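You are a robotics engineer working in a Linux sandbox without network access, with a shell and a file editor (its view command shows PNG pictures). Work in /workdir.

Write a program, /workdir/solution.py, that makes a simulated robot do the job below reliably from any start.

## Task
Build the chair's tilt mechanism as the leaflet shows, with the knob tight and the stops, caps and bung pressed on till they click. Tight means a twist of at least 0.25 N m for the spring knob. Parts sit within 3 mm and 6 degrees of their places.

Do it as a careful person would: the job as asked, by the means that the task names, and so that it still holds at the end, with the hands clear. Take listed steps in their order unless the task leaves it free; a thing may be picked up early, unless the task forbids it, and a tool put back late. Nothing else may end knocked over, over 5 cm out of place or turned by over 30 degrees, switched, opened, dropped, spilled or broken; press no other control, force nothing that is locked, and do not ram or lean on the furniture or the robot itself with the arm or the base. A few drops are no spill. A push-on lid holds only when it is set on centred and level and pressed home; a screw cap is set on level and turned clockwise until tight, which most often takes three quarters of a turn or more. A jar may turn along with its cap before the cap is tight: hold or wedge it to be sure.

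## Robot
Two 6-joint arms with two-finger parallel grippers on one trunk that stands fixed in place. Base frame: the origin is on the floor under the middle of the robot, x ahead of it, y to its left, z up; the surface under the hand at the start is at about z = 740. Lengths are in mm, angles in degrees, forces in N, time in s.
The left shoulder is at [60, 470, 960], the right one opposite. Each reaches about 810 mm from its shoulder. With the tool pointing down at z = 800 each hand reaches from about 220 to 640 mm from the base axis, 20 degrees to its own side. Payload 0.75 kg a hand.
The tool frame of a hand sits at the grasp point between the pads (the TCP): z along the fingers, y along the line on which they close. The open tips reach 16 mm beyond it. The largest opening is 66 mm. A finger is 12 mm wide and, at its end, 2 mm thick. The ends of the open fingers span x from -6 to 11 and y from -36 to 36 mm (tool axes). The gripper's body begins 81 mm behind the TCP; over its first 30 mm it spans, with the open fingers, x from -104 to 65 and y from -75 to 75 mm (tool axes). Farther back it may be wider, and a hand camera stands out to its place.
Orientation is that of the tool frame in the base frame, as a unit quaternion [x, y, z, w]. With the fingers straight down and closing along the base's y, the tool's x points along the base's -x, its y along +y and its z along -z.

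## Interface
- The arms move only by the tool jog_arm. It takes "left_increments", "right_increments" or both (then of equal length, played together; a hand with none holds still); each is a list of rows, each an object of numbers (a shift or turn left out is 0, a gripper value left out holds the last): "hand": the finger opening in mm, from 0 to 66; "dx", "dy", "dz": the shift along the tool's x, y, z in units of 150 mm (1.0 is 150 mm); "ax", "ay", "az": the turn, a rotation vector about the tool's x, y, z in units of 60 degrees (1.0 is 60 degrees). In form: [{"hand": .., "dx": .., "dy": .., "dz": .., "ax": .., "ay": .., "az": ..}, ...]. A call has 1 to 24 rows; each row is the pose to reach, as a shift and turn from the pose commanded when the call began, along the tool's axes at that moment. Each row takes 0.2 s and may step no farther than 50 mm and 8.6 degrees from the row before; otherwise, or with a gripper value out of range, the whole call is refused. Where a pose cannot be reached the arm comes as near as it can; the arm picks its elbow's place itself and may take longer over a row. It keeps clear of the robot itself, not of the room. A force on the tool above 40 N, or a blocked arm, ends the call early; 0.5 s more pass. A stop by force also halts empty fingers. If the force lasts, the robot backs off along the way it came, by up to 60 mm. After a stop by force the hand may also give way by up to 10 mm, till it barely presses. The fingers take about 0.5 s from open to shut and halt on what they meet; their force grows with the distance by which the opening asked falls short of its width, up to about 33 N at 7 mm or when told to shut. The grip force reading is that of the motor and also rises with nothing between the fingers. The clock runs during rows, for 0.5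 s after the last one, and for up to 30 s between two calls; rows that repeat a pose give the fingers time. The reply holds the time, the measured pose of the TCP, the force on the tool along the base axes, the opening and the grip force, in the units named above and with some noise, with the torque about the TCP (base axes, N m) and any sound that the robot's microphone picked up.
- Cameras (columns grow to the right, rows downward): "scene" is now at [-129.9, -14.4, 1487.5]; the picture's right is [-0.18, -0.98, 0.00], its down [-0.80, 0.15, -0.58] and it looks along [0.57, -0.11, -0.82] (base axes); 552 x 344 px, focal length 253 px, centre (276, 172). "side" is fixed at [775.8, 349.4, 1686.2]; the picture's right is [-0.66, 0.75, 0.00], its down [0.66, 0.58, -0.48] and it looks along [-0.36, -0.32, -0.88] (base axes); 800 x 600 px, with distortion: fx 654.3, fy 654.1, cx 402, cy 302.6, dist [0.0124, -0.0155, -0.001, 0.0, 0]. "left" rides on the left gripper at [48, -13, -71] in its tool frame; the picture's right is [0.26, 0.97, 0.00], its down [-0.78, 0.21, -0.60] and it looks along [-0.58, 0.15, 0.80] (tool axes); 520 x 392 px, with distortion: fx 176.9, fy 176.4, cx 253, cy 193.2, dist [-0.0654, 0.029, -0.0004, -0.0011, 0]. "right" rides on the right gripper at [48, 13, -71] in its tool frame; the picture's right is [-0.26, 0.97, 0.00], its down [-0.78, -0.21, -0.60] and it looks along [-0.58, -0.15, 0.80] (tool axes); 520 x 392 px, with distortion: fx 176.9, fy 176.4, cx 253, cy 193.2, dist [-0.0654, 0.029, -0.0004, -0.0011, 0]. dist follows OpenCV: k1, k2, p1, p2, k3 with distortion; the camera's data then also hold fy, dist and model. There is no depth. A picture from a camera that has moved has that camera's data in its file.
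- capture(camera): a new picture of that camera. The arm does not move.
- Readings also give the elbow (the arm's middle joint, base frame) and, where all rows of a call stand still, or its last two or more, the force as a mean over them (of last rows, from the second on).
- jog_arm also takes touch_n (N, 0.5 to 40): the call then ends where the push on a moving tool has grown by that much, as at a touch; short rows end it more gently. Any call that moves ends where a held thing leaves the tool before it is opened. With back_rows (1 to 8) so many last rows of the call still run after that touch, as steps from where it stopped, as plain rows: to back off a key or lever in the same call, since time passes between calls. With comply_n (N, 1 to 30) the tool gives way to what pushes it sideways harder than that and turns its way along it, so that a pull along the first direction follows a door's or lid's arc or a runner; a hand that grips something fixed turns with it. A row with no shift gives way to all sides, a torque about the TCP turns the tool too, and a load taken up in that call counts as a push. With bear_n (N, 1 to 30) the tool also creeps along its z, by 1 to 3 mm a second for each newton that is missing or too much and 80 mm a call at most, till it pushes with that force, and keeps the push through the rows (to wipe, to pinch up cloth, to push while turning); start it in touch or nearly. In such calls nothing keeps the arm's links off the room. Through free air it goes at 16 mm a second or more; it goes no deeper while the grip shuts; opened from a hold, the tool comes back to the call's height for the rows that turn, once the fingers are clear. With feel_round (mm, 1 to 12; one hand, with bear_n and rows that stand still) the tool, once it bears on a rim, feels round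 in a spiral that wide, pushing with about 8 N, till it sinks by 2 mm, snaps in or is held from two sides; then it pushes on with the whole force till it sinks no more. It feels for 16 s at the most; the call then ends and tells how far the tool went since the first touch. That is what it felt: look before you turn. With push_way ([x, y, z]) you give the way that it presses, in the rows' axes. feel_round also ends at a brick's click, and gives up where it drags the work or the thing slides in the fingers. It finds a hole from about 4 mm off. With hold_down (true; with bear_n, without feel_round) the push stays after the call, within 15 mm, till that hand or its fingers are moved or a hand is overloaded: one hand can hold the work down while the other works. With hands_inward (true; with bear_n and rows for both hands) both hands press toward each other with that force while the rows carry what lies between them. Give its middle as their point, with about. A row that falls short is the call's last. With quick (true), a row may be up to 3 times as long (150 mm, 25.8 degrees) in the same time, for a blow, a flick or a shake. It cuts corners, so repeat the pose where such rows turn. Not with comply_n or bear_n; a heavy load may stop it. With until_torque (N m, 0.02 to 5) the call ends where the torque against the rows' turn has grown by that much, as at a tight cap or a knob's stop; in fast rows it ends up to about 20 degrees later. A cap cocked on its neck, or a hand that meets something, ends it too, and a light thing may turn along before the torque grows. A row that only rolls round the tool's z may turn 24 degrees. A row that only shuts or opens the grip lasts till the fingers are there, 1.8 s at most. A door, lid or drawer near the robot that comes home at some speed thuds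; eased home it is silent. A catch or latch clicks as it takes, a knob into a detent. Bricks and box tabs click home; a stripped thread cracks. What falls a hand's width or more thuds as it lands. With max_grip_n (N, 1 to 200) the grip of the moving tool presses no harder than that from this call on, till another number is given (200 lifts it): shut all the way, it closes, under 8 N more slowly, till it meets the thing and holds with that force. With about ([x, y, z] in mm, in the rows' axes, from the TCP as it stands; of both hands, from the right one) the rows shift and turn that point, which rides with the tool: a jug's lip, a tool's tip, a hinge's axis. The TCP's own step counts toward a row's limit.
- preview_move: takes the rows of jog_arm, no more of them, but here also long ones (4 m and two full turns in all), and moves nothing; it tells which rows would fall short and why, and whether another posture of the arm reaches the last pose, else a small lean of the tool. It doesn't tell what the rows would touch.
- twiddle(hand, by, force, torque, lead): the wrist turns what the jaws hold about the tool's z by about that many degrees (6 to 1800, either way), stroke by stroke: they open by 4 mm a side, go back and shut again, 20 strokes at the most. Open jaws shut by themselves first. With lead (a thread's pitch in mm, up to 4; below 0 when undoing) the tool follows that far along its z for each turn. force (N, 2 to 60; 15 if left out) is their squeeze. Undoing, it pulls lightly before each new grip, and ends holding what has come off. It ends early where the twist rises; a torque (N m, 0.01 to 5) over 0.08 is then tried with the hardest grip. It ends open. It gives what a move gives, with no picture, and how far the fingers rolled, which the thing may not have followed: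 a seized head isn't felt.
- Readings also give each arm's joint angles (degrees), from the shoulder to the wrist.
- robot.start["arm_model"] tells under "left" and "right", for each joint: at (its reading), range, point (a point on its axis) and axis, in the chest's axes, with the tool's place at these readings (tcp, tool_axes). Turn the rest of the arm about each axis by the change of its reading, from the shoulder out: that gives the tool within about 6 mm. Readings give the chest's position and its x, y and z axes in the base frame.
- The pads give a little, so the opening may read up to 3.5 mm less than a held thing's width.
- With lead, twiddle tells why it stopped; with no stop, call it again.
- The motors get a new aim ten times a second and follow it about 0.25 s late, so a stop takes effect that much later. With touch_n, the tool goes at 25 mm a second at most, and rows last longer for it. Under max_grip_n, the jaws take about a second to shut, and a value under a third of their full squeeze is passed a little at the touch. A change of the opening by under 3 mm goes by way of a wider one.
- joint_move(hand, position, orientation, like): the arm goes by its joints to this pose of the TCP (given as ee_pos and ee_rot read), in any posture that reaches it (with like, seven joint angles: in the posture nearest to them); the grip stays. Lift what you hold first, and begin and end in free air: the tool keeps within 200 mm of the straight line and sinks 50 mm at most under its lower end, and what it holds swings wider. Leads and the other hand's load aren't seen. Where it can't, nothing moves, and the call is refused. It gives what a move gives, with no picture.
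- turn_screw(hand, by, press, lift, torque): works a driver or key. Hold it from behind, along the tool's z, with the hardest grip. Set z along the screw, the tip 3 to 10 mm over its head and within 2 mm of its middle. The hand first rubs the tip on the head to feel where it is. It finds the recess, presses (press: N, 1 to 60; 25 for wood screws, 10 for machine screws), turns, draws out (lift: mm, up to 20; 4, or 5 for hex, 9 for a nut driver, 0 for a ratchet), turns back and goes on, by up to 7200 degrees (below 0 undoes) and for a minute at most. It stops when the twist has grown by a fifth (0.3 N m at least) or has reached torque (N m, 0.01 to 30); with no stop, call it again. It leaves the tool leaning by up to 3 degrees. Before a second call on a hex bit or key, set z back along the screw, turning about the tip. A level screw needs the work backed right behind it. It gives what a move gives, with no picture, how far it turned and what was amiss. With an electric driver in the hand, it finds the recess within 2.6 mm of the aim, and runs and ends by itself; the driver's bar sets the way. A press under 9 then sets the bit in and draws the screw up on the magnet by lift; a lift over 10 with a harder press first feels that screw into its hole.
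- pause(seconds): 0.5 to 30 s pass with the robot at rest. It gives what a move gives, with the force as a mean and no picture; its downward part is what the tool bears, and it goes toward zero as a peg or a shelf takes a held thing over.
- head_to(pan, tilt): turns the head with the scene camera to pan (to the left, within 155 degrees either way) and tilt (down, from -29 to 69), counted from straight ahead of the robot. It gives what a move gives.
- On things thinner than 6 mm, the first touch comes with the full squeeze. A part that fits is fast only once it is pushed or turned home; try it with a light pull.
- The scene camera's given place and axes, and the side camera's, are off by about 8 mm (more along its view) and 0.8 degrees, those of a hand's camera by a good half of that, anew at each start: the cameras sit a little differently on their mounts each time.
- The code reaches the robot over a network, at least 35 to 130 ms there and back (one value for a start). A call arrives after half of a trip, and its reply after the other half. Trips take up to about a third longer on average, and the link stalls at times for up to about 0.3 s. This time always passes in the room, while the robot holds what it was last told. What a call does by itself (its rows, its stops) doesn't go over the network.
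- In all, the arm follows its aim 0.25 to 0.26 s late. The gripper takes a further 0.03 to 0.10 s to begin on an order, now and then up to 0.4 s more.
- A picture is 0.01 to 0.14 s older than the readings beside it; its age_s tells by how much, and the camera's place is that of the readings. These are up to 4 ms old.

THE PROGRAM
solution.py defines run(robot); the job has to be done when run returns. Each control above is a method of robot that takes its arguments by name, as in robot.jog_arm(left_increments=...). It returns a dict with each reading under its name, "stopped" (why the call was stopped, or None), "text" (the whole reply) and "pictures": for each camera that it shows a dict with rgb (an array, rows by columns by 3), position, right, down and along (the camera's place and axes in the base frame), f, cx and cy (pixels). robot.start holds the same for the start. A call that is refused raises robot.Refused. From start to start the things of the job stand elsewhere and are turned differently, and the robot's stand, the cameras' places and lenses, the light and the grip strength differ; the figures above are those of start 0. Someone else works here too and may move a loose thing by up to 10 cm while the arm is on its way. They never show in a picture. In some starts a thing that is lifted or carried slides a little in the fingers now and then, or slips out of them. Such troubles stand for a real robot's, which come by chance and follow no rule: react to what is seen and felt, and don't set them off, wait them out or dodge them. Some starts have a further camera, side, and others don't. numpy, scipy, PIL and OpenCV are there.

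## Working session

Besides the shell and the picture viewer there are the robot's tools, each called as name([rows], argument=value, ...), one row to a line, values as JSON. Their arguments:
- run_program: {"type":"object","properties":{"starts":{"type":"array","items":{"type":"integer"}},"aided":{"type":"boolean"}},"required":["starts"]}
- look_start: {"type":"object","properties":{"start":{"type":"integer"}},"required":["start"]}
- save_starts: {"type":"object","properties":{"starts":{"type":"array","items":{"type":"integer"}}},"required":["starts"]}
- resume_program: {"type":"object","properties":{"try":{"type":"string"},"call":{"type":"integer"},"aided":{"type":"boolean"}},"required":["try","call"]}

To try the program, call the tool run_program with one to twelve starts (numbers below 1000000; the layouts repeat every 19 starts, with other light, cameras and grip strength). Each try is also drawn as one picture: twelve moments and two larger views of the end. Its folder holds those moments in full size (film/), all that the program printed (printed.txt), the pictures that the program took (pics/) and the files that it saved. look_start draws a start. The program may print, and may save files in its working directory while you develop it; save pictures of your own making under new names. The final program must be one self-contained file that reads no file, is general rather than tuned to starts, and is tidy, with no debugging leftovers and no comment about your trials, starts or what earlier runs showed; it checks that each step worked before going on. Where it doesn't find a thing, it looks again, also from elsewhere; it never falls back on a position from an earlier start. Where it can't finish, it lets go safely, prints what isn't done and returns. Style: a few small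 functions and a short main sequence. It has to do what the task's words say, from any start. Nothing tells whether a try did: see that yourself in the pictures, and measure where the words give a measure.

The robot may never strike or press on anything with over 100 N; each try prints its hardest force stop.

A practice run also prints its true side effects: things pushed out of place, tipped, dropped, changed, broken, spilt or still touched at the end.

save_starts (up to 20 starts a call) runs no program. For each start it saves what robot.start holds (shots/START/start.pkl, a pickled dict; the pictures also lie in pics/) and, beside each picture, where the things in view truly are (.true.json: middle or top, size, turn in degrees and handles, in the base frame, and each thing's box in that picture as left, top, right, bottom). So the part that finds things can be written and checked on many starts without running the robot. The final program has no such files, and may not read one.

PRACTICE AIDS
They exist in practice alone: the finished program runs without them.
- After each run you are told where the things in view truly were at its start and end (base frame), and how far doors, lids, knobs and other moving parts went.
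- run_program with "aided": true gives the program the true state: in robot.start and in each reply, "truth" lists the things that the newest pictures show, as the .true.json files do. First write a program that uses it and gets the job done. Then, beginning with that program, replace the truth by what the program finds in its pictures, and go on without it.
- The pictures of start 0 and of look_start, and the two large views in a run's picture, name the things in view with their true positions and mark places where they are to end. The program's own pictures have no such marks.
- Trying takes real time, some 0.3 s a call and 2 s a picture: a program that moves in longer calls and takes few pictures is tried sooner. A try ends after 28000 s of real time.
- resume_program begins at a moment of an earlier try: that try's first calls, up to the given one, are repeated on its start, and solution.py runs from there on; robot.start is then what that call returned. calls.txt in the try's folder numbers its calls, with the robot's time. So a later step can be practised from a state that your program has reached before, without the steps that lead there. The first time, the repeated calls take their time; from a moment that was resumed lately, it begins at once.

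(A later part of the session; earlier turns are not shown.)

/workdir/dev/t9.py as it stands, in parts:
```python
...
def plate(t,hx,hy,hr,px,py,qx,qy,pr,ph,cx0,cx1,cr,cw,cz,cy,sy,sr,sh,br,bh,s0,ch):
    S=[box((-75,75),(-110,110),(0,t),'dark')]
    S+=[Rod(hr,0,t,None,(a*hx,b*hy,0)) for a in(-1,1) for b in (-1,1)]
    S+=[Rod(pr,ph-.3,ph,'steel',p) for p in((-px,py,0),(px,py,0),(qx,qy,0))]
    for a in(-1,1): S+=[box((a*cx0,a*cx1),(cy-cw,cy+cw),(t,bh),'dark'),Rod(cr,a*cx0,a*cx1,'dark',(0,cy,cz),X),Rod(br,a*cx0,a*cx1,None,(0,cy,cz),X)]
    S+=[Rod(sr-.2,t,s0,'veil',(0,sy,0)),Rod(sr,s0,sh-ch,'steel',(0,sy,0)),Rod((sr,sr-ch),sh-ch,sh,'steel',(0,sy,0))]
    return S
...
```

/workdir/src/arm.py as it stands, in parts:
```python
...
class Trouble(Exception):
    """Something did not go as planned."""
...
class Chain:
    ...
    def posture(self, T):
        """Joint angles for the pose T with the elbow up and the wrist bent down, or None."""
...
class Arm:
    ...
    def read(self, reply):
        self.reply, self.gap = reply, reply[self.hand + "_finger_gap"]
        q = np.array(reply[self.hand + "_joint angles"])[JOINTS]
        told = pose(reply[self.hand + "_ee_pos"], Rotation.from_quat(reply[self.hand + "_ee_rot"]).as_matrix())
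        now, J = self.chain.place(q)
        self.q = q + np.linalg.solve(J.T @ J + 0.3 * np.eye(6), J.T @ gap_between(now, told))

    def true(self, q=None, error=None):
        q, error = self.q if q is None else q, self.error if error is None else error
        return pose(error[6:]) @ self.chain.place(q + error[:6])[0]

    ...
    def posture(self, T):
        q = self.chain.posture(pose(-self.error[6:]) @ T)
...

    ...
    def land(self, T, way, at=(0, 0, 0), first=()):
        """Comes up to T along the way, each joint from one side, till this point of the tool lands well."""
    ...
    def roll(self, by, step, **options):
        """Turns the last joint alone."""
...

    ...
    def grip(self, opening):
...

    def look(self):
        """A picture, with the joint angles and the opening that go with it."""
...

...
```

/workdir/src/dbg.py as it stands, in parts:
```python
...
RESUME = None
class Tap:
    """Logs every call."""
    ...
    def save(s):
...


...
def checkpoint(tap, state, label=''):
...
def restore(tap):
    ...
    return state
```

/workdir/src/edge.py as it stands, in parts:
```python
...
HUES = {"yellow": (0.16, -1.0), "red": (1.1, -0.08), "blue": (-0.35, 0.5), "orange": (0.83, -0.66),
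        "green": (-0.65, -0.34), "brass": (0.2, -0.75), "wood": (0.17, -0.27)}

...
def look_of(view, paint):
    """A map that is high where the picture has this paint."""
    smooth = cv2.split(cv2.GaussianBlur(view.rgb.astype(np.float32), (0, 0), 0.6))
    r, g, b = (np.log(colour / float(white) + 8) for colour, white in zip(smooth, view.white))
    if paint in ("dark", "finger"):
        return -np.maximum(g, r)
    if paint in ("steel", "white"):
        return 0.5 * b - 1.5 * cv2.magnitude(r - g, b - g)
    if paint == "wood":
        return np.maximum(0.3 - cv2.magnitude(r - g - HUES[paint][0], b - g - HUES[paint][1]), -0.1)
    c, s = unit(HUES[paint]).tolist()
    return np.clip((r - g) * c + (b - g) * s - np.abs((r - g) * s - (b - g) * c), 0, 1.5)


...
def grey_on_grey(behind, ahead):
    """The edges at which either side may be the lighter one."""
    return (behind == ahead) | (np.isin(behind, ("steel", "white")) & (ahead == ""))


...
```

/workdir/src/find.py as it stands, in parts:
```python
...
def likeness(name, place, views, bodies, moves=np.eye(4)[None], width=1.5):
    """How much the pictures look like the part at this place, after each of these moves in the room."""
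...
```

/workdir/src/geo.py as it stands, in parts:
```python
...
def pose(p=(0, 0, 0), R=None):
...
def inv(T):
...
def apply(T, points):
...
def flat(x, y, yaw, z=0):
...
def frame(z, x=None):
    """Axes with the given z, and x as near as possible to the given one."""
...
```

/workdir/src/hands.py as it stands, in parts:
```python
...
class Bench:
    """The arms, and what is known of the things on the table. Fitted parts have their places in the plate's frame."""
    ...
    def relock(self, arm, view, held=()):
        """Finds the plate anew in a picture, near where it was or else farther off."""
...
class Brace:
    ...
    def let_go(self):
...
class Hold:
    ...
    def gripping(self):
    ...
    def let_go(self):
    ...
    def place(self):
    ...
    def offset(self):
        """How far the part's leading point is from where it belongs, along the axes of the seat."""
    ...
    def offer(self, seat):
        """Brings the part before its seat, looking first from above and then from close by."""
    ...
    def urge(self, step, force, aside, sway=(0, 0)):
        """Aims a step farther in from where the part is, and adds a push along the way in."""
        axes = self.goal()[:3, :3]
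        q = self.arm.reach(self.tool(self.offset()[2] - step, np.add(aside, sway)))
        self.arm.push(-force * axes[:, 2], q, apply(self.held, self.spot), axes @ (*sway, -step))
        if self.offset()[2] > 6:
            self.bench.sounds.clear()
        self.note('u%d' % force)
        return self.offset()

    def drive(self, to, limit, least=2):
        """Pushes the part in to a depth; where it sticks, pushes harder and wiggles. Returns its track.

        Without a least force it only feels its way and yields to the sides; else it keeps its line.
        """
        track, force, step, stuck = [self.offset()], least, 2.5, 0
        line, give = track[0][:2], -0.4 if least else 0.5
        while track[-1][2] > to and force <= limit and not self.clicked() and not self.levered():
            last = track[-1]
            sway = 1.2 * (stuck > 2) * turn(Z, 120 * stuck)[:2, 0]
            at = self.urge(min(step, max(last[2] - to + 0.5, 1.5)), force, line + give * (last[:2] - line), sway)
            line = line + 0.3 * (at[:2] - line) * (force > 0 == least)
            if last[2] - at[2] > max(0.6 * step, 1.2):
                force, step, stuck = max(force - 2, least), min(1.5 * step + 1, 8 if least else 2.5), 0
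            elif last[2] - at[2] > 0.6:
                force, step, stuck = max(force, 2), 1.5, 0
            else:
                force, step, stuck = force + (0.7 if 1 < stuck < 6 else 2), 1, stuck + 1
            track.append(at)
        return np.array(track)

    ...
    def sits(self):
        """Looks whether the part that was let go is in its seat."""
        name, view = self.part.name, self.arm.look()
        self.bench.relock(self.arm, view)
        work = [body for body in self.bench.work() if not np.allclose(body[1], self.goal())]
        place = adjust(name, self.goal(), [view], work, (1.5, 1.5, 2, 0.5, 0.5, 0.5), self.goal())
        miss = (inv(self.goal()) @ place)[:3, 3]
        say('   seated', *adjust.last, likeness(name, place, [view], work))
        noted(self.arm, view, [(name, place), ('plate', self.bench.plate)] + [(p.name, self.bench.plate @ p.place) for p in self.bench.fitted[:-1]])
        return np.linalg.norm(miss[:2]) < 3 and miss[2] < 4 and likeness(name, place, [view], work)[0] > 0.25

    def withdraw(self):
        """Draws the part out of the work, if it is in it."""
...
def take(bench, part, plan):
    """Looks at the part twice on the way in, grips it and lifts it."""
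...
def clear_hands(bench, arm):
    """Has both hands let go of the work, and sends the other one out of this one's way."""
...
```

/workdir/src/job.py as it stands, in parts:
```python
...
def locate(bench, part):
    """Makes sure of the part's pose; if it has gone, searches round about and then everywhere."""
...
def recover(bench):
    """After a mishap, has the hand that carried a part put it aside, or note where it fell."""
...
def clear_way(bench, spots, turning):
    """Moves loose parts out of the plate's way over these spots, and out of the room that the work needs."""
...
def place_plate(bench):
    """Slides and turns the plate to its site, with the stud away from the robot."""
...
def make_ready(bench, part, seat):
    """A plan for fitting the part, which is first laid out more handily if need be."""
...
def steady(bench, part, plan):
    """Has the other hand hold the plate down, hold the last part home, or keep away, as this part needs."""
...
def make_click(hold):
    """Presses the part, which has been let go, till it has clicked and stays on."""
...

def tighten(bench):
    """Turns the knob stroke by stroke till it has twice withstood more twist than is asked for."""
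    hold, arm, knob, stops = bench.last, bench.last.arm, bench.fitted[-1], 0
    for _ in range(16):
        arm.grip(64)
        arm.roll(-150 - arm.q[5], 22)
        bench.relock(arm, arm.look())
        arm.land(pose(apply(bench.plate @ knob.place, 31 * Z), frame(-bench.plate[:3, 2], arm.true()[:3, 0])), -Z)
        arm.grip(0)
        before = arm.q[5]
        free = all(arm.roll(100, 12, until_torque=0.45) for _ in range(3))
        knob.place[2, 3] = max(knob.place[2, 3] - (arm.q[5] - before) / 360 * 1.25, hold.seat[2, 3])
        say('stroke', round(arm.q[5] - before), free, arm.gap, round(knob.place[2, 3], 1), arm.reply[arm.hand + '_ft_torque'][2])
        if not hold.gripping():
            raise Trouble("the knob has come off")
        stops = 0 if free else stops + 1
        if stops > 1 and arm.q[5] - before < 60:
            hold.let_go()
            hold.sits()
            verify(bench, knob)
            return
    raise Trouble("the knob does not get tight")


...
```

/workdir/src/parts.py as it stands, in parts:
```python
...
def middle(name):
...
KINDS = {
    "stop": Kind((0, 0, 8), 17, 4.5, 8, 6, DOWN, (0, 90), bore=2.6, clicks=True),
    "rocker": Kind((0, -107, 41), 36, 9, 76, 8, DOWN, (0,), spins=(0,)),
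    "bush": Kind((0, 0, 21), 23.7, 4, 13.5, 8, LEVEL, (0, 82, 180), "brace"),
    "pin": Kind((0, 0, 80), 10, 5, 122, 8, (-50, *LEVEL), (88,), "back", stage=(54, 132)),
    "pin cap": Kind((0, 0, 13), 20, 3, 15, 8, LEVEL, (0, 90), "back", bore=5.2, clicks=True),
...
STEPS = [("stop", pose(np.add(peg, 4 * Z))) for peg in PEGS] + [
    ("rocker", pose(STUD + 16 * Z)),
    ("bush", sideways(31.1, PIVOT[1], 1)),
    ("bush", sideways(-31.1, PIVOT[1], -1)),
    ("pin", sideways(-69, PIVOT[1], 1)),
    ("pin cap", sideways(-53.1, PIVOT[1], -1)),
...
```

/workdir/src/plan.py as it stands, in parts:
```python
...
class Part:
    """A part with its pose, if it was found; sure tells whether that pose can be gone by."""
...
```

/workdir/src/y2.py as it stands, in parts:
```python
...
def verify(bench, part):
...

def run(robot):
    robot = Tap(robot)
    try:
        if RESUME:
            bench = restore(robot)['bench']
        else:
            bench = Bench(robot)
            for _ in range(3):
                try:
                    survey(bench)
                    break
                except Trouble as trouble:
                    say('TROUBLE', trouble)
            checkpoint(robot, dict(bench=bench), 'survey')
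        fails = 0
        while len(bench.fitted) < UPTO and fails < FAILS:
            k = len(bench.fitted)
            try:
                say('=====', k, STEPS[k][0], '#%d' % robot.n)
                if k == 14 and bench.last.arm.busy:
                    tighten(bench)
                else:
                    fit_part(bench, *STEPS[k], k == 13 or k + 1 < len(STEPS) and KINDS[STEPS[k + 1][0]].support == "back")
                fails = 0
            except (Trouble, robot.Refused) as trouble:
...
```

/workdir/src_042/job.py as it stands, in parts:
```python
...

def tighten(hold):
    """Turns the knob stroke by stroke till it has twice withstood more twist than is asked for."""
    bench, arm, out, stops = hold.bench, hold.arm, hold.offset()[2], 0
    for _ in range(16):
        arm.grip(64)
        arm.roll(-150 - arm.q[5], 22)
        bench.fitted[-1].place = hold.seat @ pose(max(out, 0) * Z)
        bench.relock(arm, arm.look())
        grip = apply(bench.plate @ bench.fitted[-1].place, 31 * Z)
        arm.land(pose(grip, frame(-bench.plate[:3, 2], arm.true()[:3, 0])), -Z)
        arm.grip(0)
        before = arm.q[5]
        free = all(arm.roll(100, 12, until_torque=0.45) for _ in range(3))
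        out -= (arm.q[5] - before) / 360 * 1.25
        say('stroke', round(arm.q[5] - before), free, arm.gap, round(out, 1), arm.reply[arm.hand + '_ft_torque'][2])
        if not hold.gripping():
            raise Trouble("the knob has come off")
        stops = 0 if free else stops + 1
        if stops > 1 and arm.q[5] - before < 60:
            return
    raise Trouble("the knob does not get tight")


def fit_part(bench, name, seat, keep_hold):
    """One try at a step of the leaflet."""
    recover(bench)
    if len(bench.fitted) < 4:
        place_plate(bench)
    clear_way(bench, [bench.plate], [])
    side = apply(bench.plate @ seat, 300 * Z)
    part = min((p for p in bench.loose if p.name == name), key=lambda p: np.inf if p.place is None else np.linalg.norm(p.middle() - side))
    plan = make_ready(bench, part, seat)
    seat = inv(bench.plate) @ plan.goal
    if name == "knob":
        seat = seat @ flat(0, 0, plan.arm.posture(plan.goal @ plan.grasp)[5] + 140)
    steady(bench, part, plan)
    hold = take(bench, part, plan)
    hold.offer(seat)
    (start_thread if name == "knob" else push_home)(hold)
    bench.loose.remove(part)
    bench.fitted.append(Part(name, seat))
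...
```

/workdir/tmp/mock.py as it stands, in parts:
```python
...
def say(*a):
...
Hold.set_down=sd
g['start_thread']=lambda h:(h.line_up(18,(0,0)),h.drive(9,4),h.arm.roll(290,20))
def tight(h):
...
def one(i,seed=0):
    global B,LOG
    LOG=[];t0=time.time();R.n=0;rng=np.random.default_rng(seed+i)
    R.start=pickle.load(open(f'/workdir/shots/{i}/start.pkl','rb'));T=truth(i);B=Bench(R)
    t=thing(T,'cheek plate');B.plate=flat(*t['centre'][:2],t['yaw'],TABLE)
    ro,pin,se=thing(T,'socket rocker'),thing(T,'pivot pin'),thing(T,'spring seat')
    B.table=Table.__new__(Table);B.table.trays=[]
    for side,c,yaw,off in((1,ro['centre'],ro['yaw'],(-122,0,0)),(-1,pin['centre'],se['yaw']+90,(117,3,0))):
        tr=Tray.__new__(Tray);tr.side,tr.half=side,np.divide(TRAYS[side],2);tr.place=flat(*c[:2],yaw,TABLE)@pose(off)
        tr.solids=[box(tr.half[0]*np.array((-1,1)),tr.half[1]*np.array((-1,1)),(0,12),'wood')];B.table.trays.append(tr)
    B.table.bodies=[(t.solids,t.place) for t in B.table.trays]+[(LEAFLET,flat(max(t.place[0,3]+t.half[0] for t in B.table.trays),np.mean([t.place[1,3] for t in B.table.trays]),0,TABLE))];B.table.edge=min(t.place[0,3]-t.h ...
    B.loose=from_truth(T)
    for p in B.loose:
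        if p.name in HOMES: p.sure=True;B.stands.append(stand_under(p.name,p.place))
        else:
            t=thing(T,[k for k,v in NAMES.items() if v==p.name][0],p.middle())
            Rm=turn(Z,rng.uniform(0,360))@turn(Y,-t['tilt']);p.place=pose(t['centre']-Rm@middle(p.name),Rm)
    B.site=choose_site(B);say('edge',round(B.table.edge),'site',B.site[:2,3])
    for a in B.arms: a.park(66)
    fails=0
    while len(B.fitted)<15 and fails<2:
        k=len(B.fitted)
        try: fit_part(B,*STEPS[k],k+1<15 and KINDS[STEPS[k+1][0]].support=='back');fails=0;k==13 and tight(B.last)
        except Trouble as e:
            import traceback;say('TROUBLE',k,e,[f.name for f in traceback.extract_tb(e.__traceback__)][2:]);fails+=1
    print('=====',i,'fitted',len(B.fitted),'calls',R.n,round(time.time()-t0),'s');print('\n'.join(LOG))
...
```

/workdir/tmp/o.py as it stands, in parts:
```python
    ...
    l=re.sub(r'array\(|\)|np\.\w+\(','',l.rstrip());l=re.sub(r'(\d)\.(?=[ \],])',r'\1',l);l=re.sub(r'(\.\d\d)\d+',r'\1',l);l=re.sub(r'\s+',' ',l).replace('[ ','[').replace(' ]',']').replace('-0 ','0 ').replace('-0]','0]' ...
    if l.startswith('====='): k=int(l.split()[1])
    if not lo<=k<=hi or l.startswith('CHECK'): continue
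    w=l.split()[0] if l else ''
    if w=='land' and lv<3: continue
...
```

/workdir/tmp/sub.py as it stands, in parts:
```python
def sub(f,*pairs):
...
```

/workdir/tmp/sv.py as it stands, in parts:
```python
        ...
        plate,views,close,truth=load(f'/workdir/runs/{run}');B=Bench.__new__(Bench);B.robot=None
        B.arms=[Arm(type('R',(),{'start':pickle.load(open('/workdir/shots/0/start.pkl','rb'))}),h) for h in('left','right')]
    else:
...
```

```bash
cd /workdir/tmp; python - <<'E'
from sub import sub
sub('edge.py','''"wood": (0.17, -0.27)}''','''"wood": (0.17, -0.27), "white": (0.015, -0.02), "steel": (-0.012, 0.04)}''',
'''    if paint in ("steel", "white"):
        return 0.5 * b - 1.5 * cv2.magnitude(r - g, b - g)
    if paint == "wood":
        return np.maximum(0.3 - cv2.magnitude(r - g - HUES[paint][0], b - g - HUES[paint][1]), -0.1)
''','''    if paint in ("steel", "white", "wood"):
        unlike = cv2.magnitude(r - g - HUES[paint][0], b - g - HUES[paint][1])
        return np.maximum(0.3 - unlike, -0.1) if paint == "wood" else 0.5 * b - 1.5 * unlike
''',
'''(np.isin(behind, ("steel", "white")) & (ahead == ""))''','''(np.isin(behind, ("steel", "white")) & np.isin(ahead, ("steel", "white", "")))''')
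sub('hands.py','''        if self.offset()[2] > 6:
            self.bench.sounds.clear()
''','','''            line = line + 0.3 *''','''            if at[2] > 6:
                self.bench.sounds.clear()
            line = line + 0.3 *''',
'''likeness(name, place, [view], work)[0] > 0.25

''','''likeness(name, place, [view], work)[0] > 0.15

''')
s=open('/workdir/src/job.py').read()
s=s[:s.index('def tighten(bench)')]+'''def tighten(hold):
    """Turns the knob stroke by stroke till it has twice withstood more twist than is asked for."""
    bench, arm, knob, stops = hold.bench, hold.arm, hold.bench.fitted[-1], 0
    for _ in range(16):
        arm.grip(64)
        arm.roll(-150 - arm.q[5], 22)
        bench.relock(arm, arm.look())
        arm.land(pose(apply(bench.plate @ knob.place, 31 * Z), frame(-bench.plate[:3, 2], arm.true()[:3, 0])), -Z)
        arm.grip(0)
        before = arm.q[5]
        free = all(arm.roll(100, 12, until_torque=0.45) for _ in range(3))
        knob.place[2, 3] = max(knob.place[2, 3] - (arm.q[5] - before) / 360 * 1.25, hold.seat[2, 3])
        say('stroke', round(arm.q[5] - before), free, arm.gap, round(knob.place[2, 3], 1), arm.reply[arm.hand + '_ft_torque'][2])
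        if not hold.gripping():
            raise Trouble("the knob has come off")
        stops = 0 if free else stops + 1
        if stops > 1 and arm.q[5] - before < 60:
            return
    raise Trouble("the knob does not get tight")


def fit_part(bench):
    """Brings the leaflet's next part to its seat; the hand still holds it."""
    name, seat = STEPS[len(bench.fitted)]
    recover(bench)
    if len(bench.fitted) < 4:
        place_plate(bench)
    clear_way(bench, [bench.plate], [])
    side = apply(bench.plate @ seat, 300 * Z)
    part = min((p for p in bench.loose if p.name == name), key=lambda p: np.inf if p.place is None else np.linalg.norm(p.middle() - side))
    plan = make_ready(bench, part, seat)
    seat = inv(bench.plate) @ plan.goal
    if name == "knob":
        seat = seat @ flat(0, 0, plan.arm.posture(plan.goal @ plan.grasp)[5] + 140)
    steady(bench, part, plan)
    hold = take(bench, part, plan)
    hold.offer(seat)
    (start_thread if name == "knob" else push_home)(hold)
    bench.loose.remove(part)
    bench.fitted.append(Part(name, seat @ pose(hold.offset()[2] * (name == "knob") * Z)))
    bench.last = hold


def secure(bench):
    """Tightens or clicks the part just fitted and sees that it stays, unless the next step needs it held."""
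    hold, following = bench.last, STEPS[len(bench.fitted):]
    if following and KINDS[following[0][0]].support == "back":
        return
    if hold.part.name == "knob" and hold.arm.busy:
        tighten(hold)
    if hold.arm.busy:
        hold.let_go()
    if not hold.sits() or (hold.kind.clicks and not make_click(hold)):
        seek_stray(bench)


def seek_stray(bench):
    """The last part is not seen in its seat: if it lies anywhere else, it has to be fitted anew."""
    fitted = bench.fitted.pop()
    part = Part(fitted.name, bench.plate @ fitted.place)
    say('NOT SEATED')
    try:
        locate(bench, part)
    except Trouble:
        print("The %s is nowhere but in its seat, though it does not show well there." % part.name)
    if part.sure and np.linalg.norm(part.middle() - apply(bench.plate @ fitted.place, middle(part.name))) > 8:
        bench.loose.append(part)
    else:
        bench.fitted.append(fitted)


def attempt(action, bench, tries=4):
    """Carries out an action, and again if it goes wrong."""
    for left in range(tries)[::-1]:
        try:
            say('=====', len(bench.fitted) - (action is secure) - (action is survey), action.__name__, '#%d' % bench.robot.n)
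            return action(bench)
        except (Trouble, bench.robot.Refused) as trouble:
            print("Trouble:", trouble)
            say('TROUBLE', trouble, '#%d' % bench.robot.n)
            if not left:
                raise Trouble(trouble)
        finally: #dbg
            checkpoint(bench.robot, dict(bench=bench, action=action.__name__))


def leave(bench):
    """Puts down whatever is carried and takes both hands away."""
    for action in (recover, lambda bench: clear_hands(bench, bench.arms[0]), lambda bench: clear_hands(bench, bench.arms[1])):
        try:
            action(bench)
        except (Trouble, bench.robot.Refused) as trouble:
            print("Trouble on leaving:", trouble)


def build(bench):
    if bench.site is None:
        attempt(survey, bench)
    for _ in range(len(STEPS) + 4):
        if len(bench.fitted) < len(STEPS):
            attempt(fit_part, bench)
            attempt(secure, bench)
            verify(bench, bench.fitted[-1])


def run(robot):
    bench = Bench(robot)
    try:
        build(bench)
    except Trouble as trouble:
        print("Stopped, because", trouble)
    leave(bench)
    missing = [name for name, _ in STEPS[len(bench.fitted):]]
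    print("Not fitted: " + ", ".join(missing) if missing else "All parts are fitted.")
'''
open('/workdir/src/job.py','w').write(s)
s=open('/workdir/src/y2.py').read()
s=s[:s.index('def run(robot)')]+'''def run(robot):
    robot = Tap(robot)
    cv2.setNumThreads(1)
    try:
        state = restore(robot) if RESUME else dict(bench=Bench(robot), action='')
        bench = state['bench']
        try:
            if state['action'] == 'fit_part' and bench.last is not None and bench.last.arm.busy is bench.last:
                attempt(secure, bench)
            build(bench)
        except Trouble as trouble:
            print('Stopped', trouble)
        leave(bench)
        print('fitted', len(bench.fitted))
    finally:
        robot.save()
'''
open('/workdir/src/y2.py','w').write(s)
m=open('mock.py').read()
m=m.replace("try: fit_part(B,*STEPS[k],k+1<15 and KINDS[STEPS[k+1][0]].support=='back');fails=0;k==13 and tight(B.last)","try: fit_part(B);secure(B);fails=0").replace("h.drive(9,4)","h.drive(9,4,0)")
open('mock.py','w').write(m)
m=open('sv.py').read().replace(",h) for h in",",h,[]) for h in");open('sv.py','w').write(m)
m=open('o.py').read().replace("if l.startswith('====='): k=int(l.split()[1])","if l.startswith('====='):\n        k=int(l.split()[1])\n        if 'secure' in l or 'survey' in l: continue");open('o.py','w').write(m)
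E
cd ..; python build.py aid y2; cd tmp; export OMP_NUM_THREADS=1; python mock.py 15 9 > ma.txt 2>&1 & python sv.py 041_start19 041_start22 041_start23 041_start28 041_start35 041_start36 041_start37 042_start15 042_start19 042_start2 043_start41 043_start56; wait; grep -v "^plans\|^ *laying\|^brace" ma.txt
```

```text
041_start19 [('knob', 11)] 275.0 [375. -80.] 17
041_start22 [] 222.5 [362.5 -70. ] 18
041_start23 [] 177.5 [317.5 -70. ] 14
041_start28 [('pin', 7), ('seat', 7), ('lever cap', 8), ('stop', 10)] 275.0 [ 405. -100.] 13
041_start35 [('rocker', 11), ('lever', 7), ('pin', 16), ('seat', 16), ('washer', 18), ('bush', 15), ('bush', 10), ('pin cap', 9), ('lever cap', 17), ('knob', 15), ('spring', 18), ('bung', 15), ('stop', 16), ('stop', 13), ('stop', 14)] 235.0 [375. -70.] 14
041_start36 [('rocker', 8), ('lever', 8), ('washer', 7), ('bush', 7), ('knob', 9), ('stop', 7), ('stop', 9), ('stop', 8)] 225.0 [355. -60.] 14
041_start37 [('lever', 9), ('pin', 11), ('seat', 10), ('washer', 11), ('bush', 10), ('lever cap', 9), ('knob', 7), ('bung', 15)] 217.5 [ 357.5 -120. ] 13
042_start15 [] 180.0 [320. -30.] 13
042_start19 [('lever', 7), ('knob', 9)] 275.0 [375. -80.] 13
042_start2 [] 225.0 [ 365. -130.] 12
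043_start41 [] 222.5 [362.5 -70. ] 12
043_start56 [('lever', 7), ('pin', 11), ('seat', 9), ('washer', 10), ('bush', 9), ('lever cap', 8), ('bung', 14)] 220.0 [ 360. -120.] 11
===== 15 fitted 15 calls 612 51 s
edge 199 site [329. -30.]
drag right [38.2, -10.0, 13.0, -90.0, 0.0] [-81. -15.   0.] 8.4
HIT left table ['make_click', 'press', 'move']
HIT left plate ['make_click', 'press', 'move']
TROUBLE 2 a pose is out of reach ['make_click', 'press', 'urge', 'reach']
HIT left table ['take', 'travel', 'follow']
HIT left plate ['take', 'travel', 'follow']
HIT right hand ['make_click', 'press', 'move']
===== 9 fitted 15 calls 709 61 s
edge 288 site [ 408. -110.]
drag left [0.0, 46.0, 60.0, 60.0, -20.0] [-133.  -89.    0.] 17.0
spin right -169 270 164.21592854754874
drag right [38.2, -10.0, 13.0, -90.0, 0.0] [-10. -10.  -0.] 8.1
HIT right table ['make_click', 'press', 'move']
TROUBLE 1 a pose is out of reach ['make_click', 'press', 'urge', 'reach']
HIT left table ['make_ready', 'locate', 'inspect']
HIT left plate ['make_ready', 'locate', 'inspect']
HIT right plate ['make_click', 'press', 'move']
HIT right tray ['make_click', 'press', 'move']
HIT left plate ['make_click', 'press', 'move']
```

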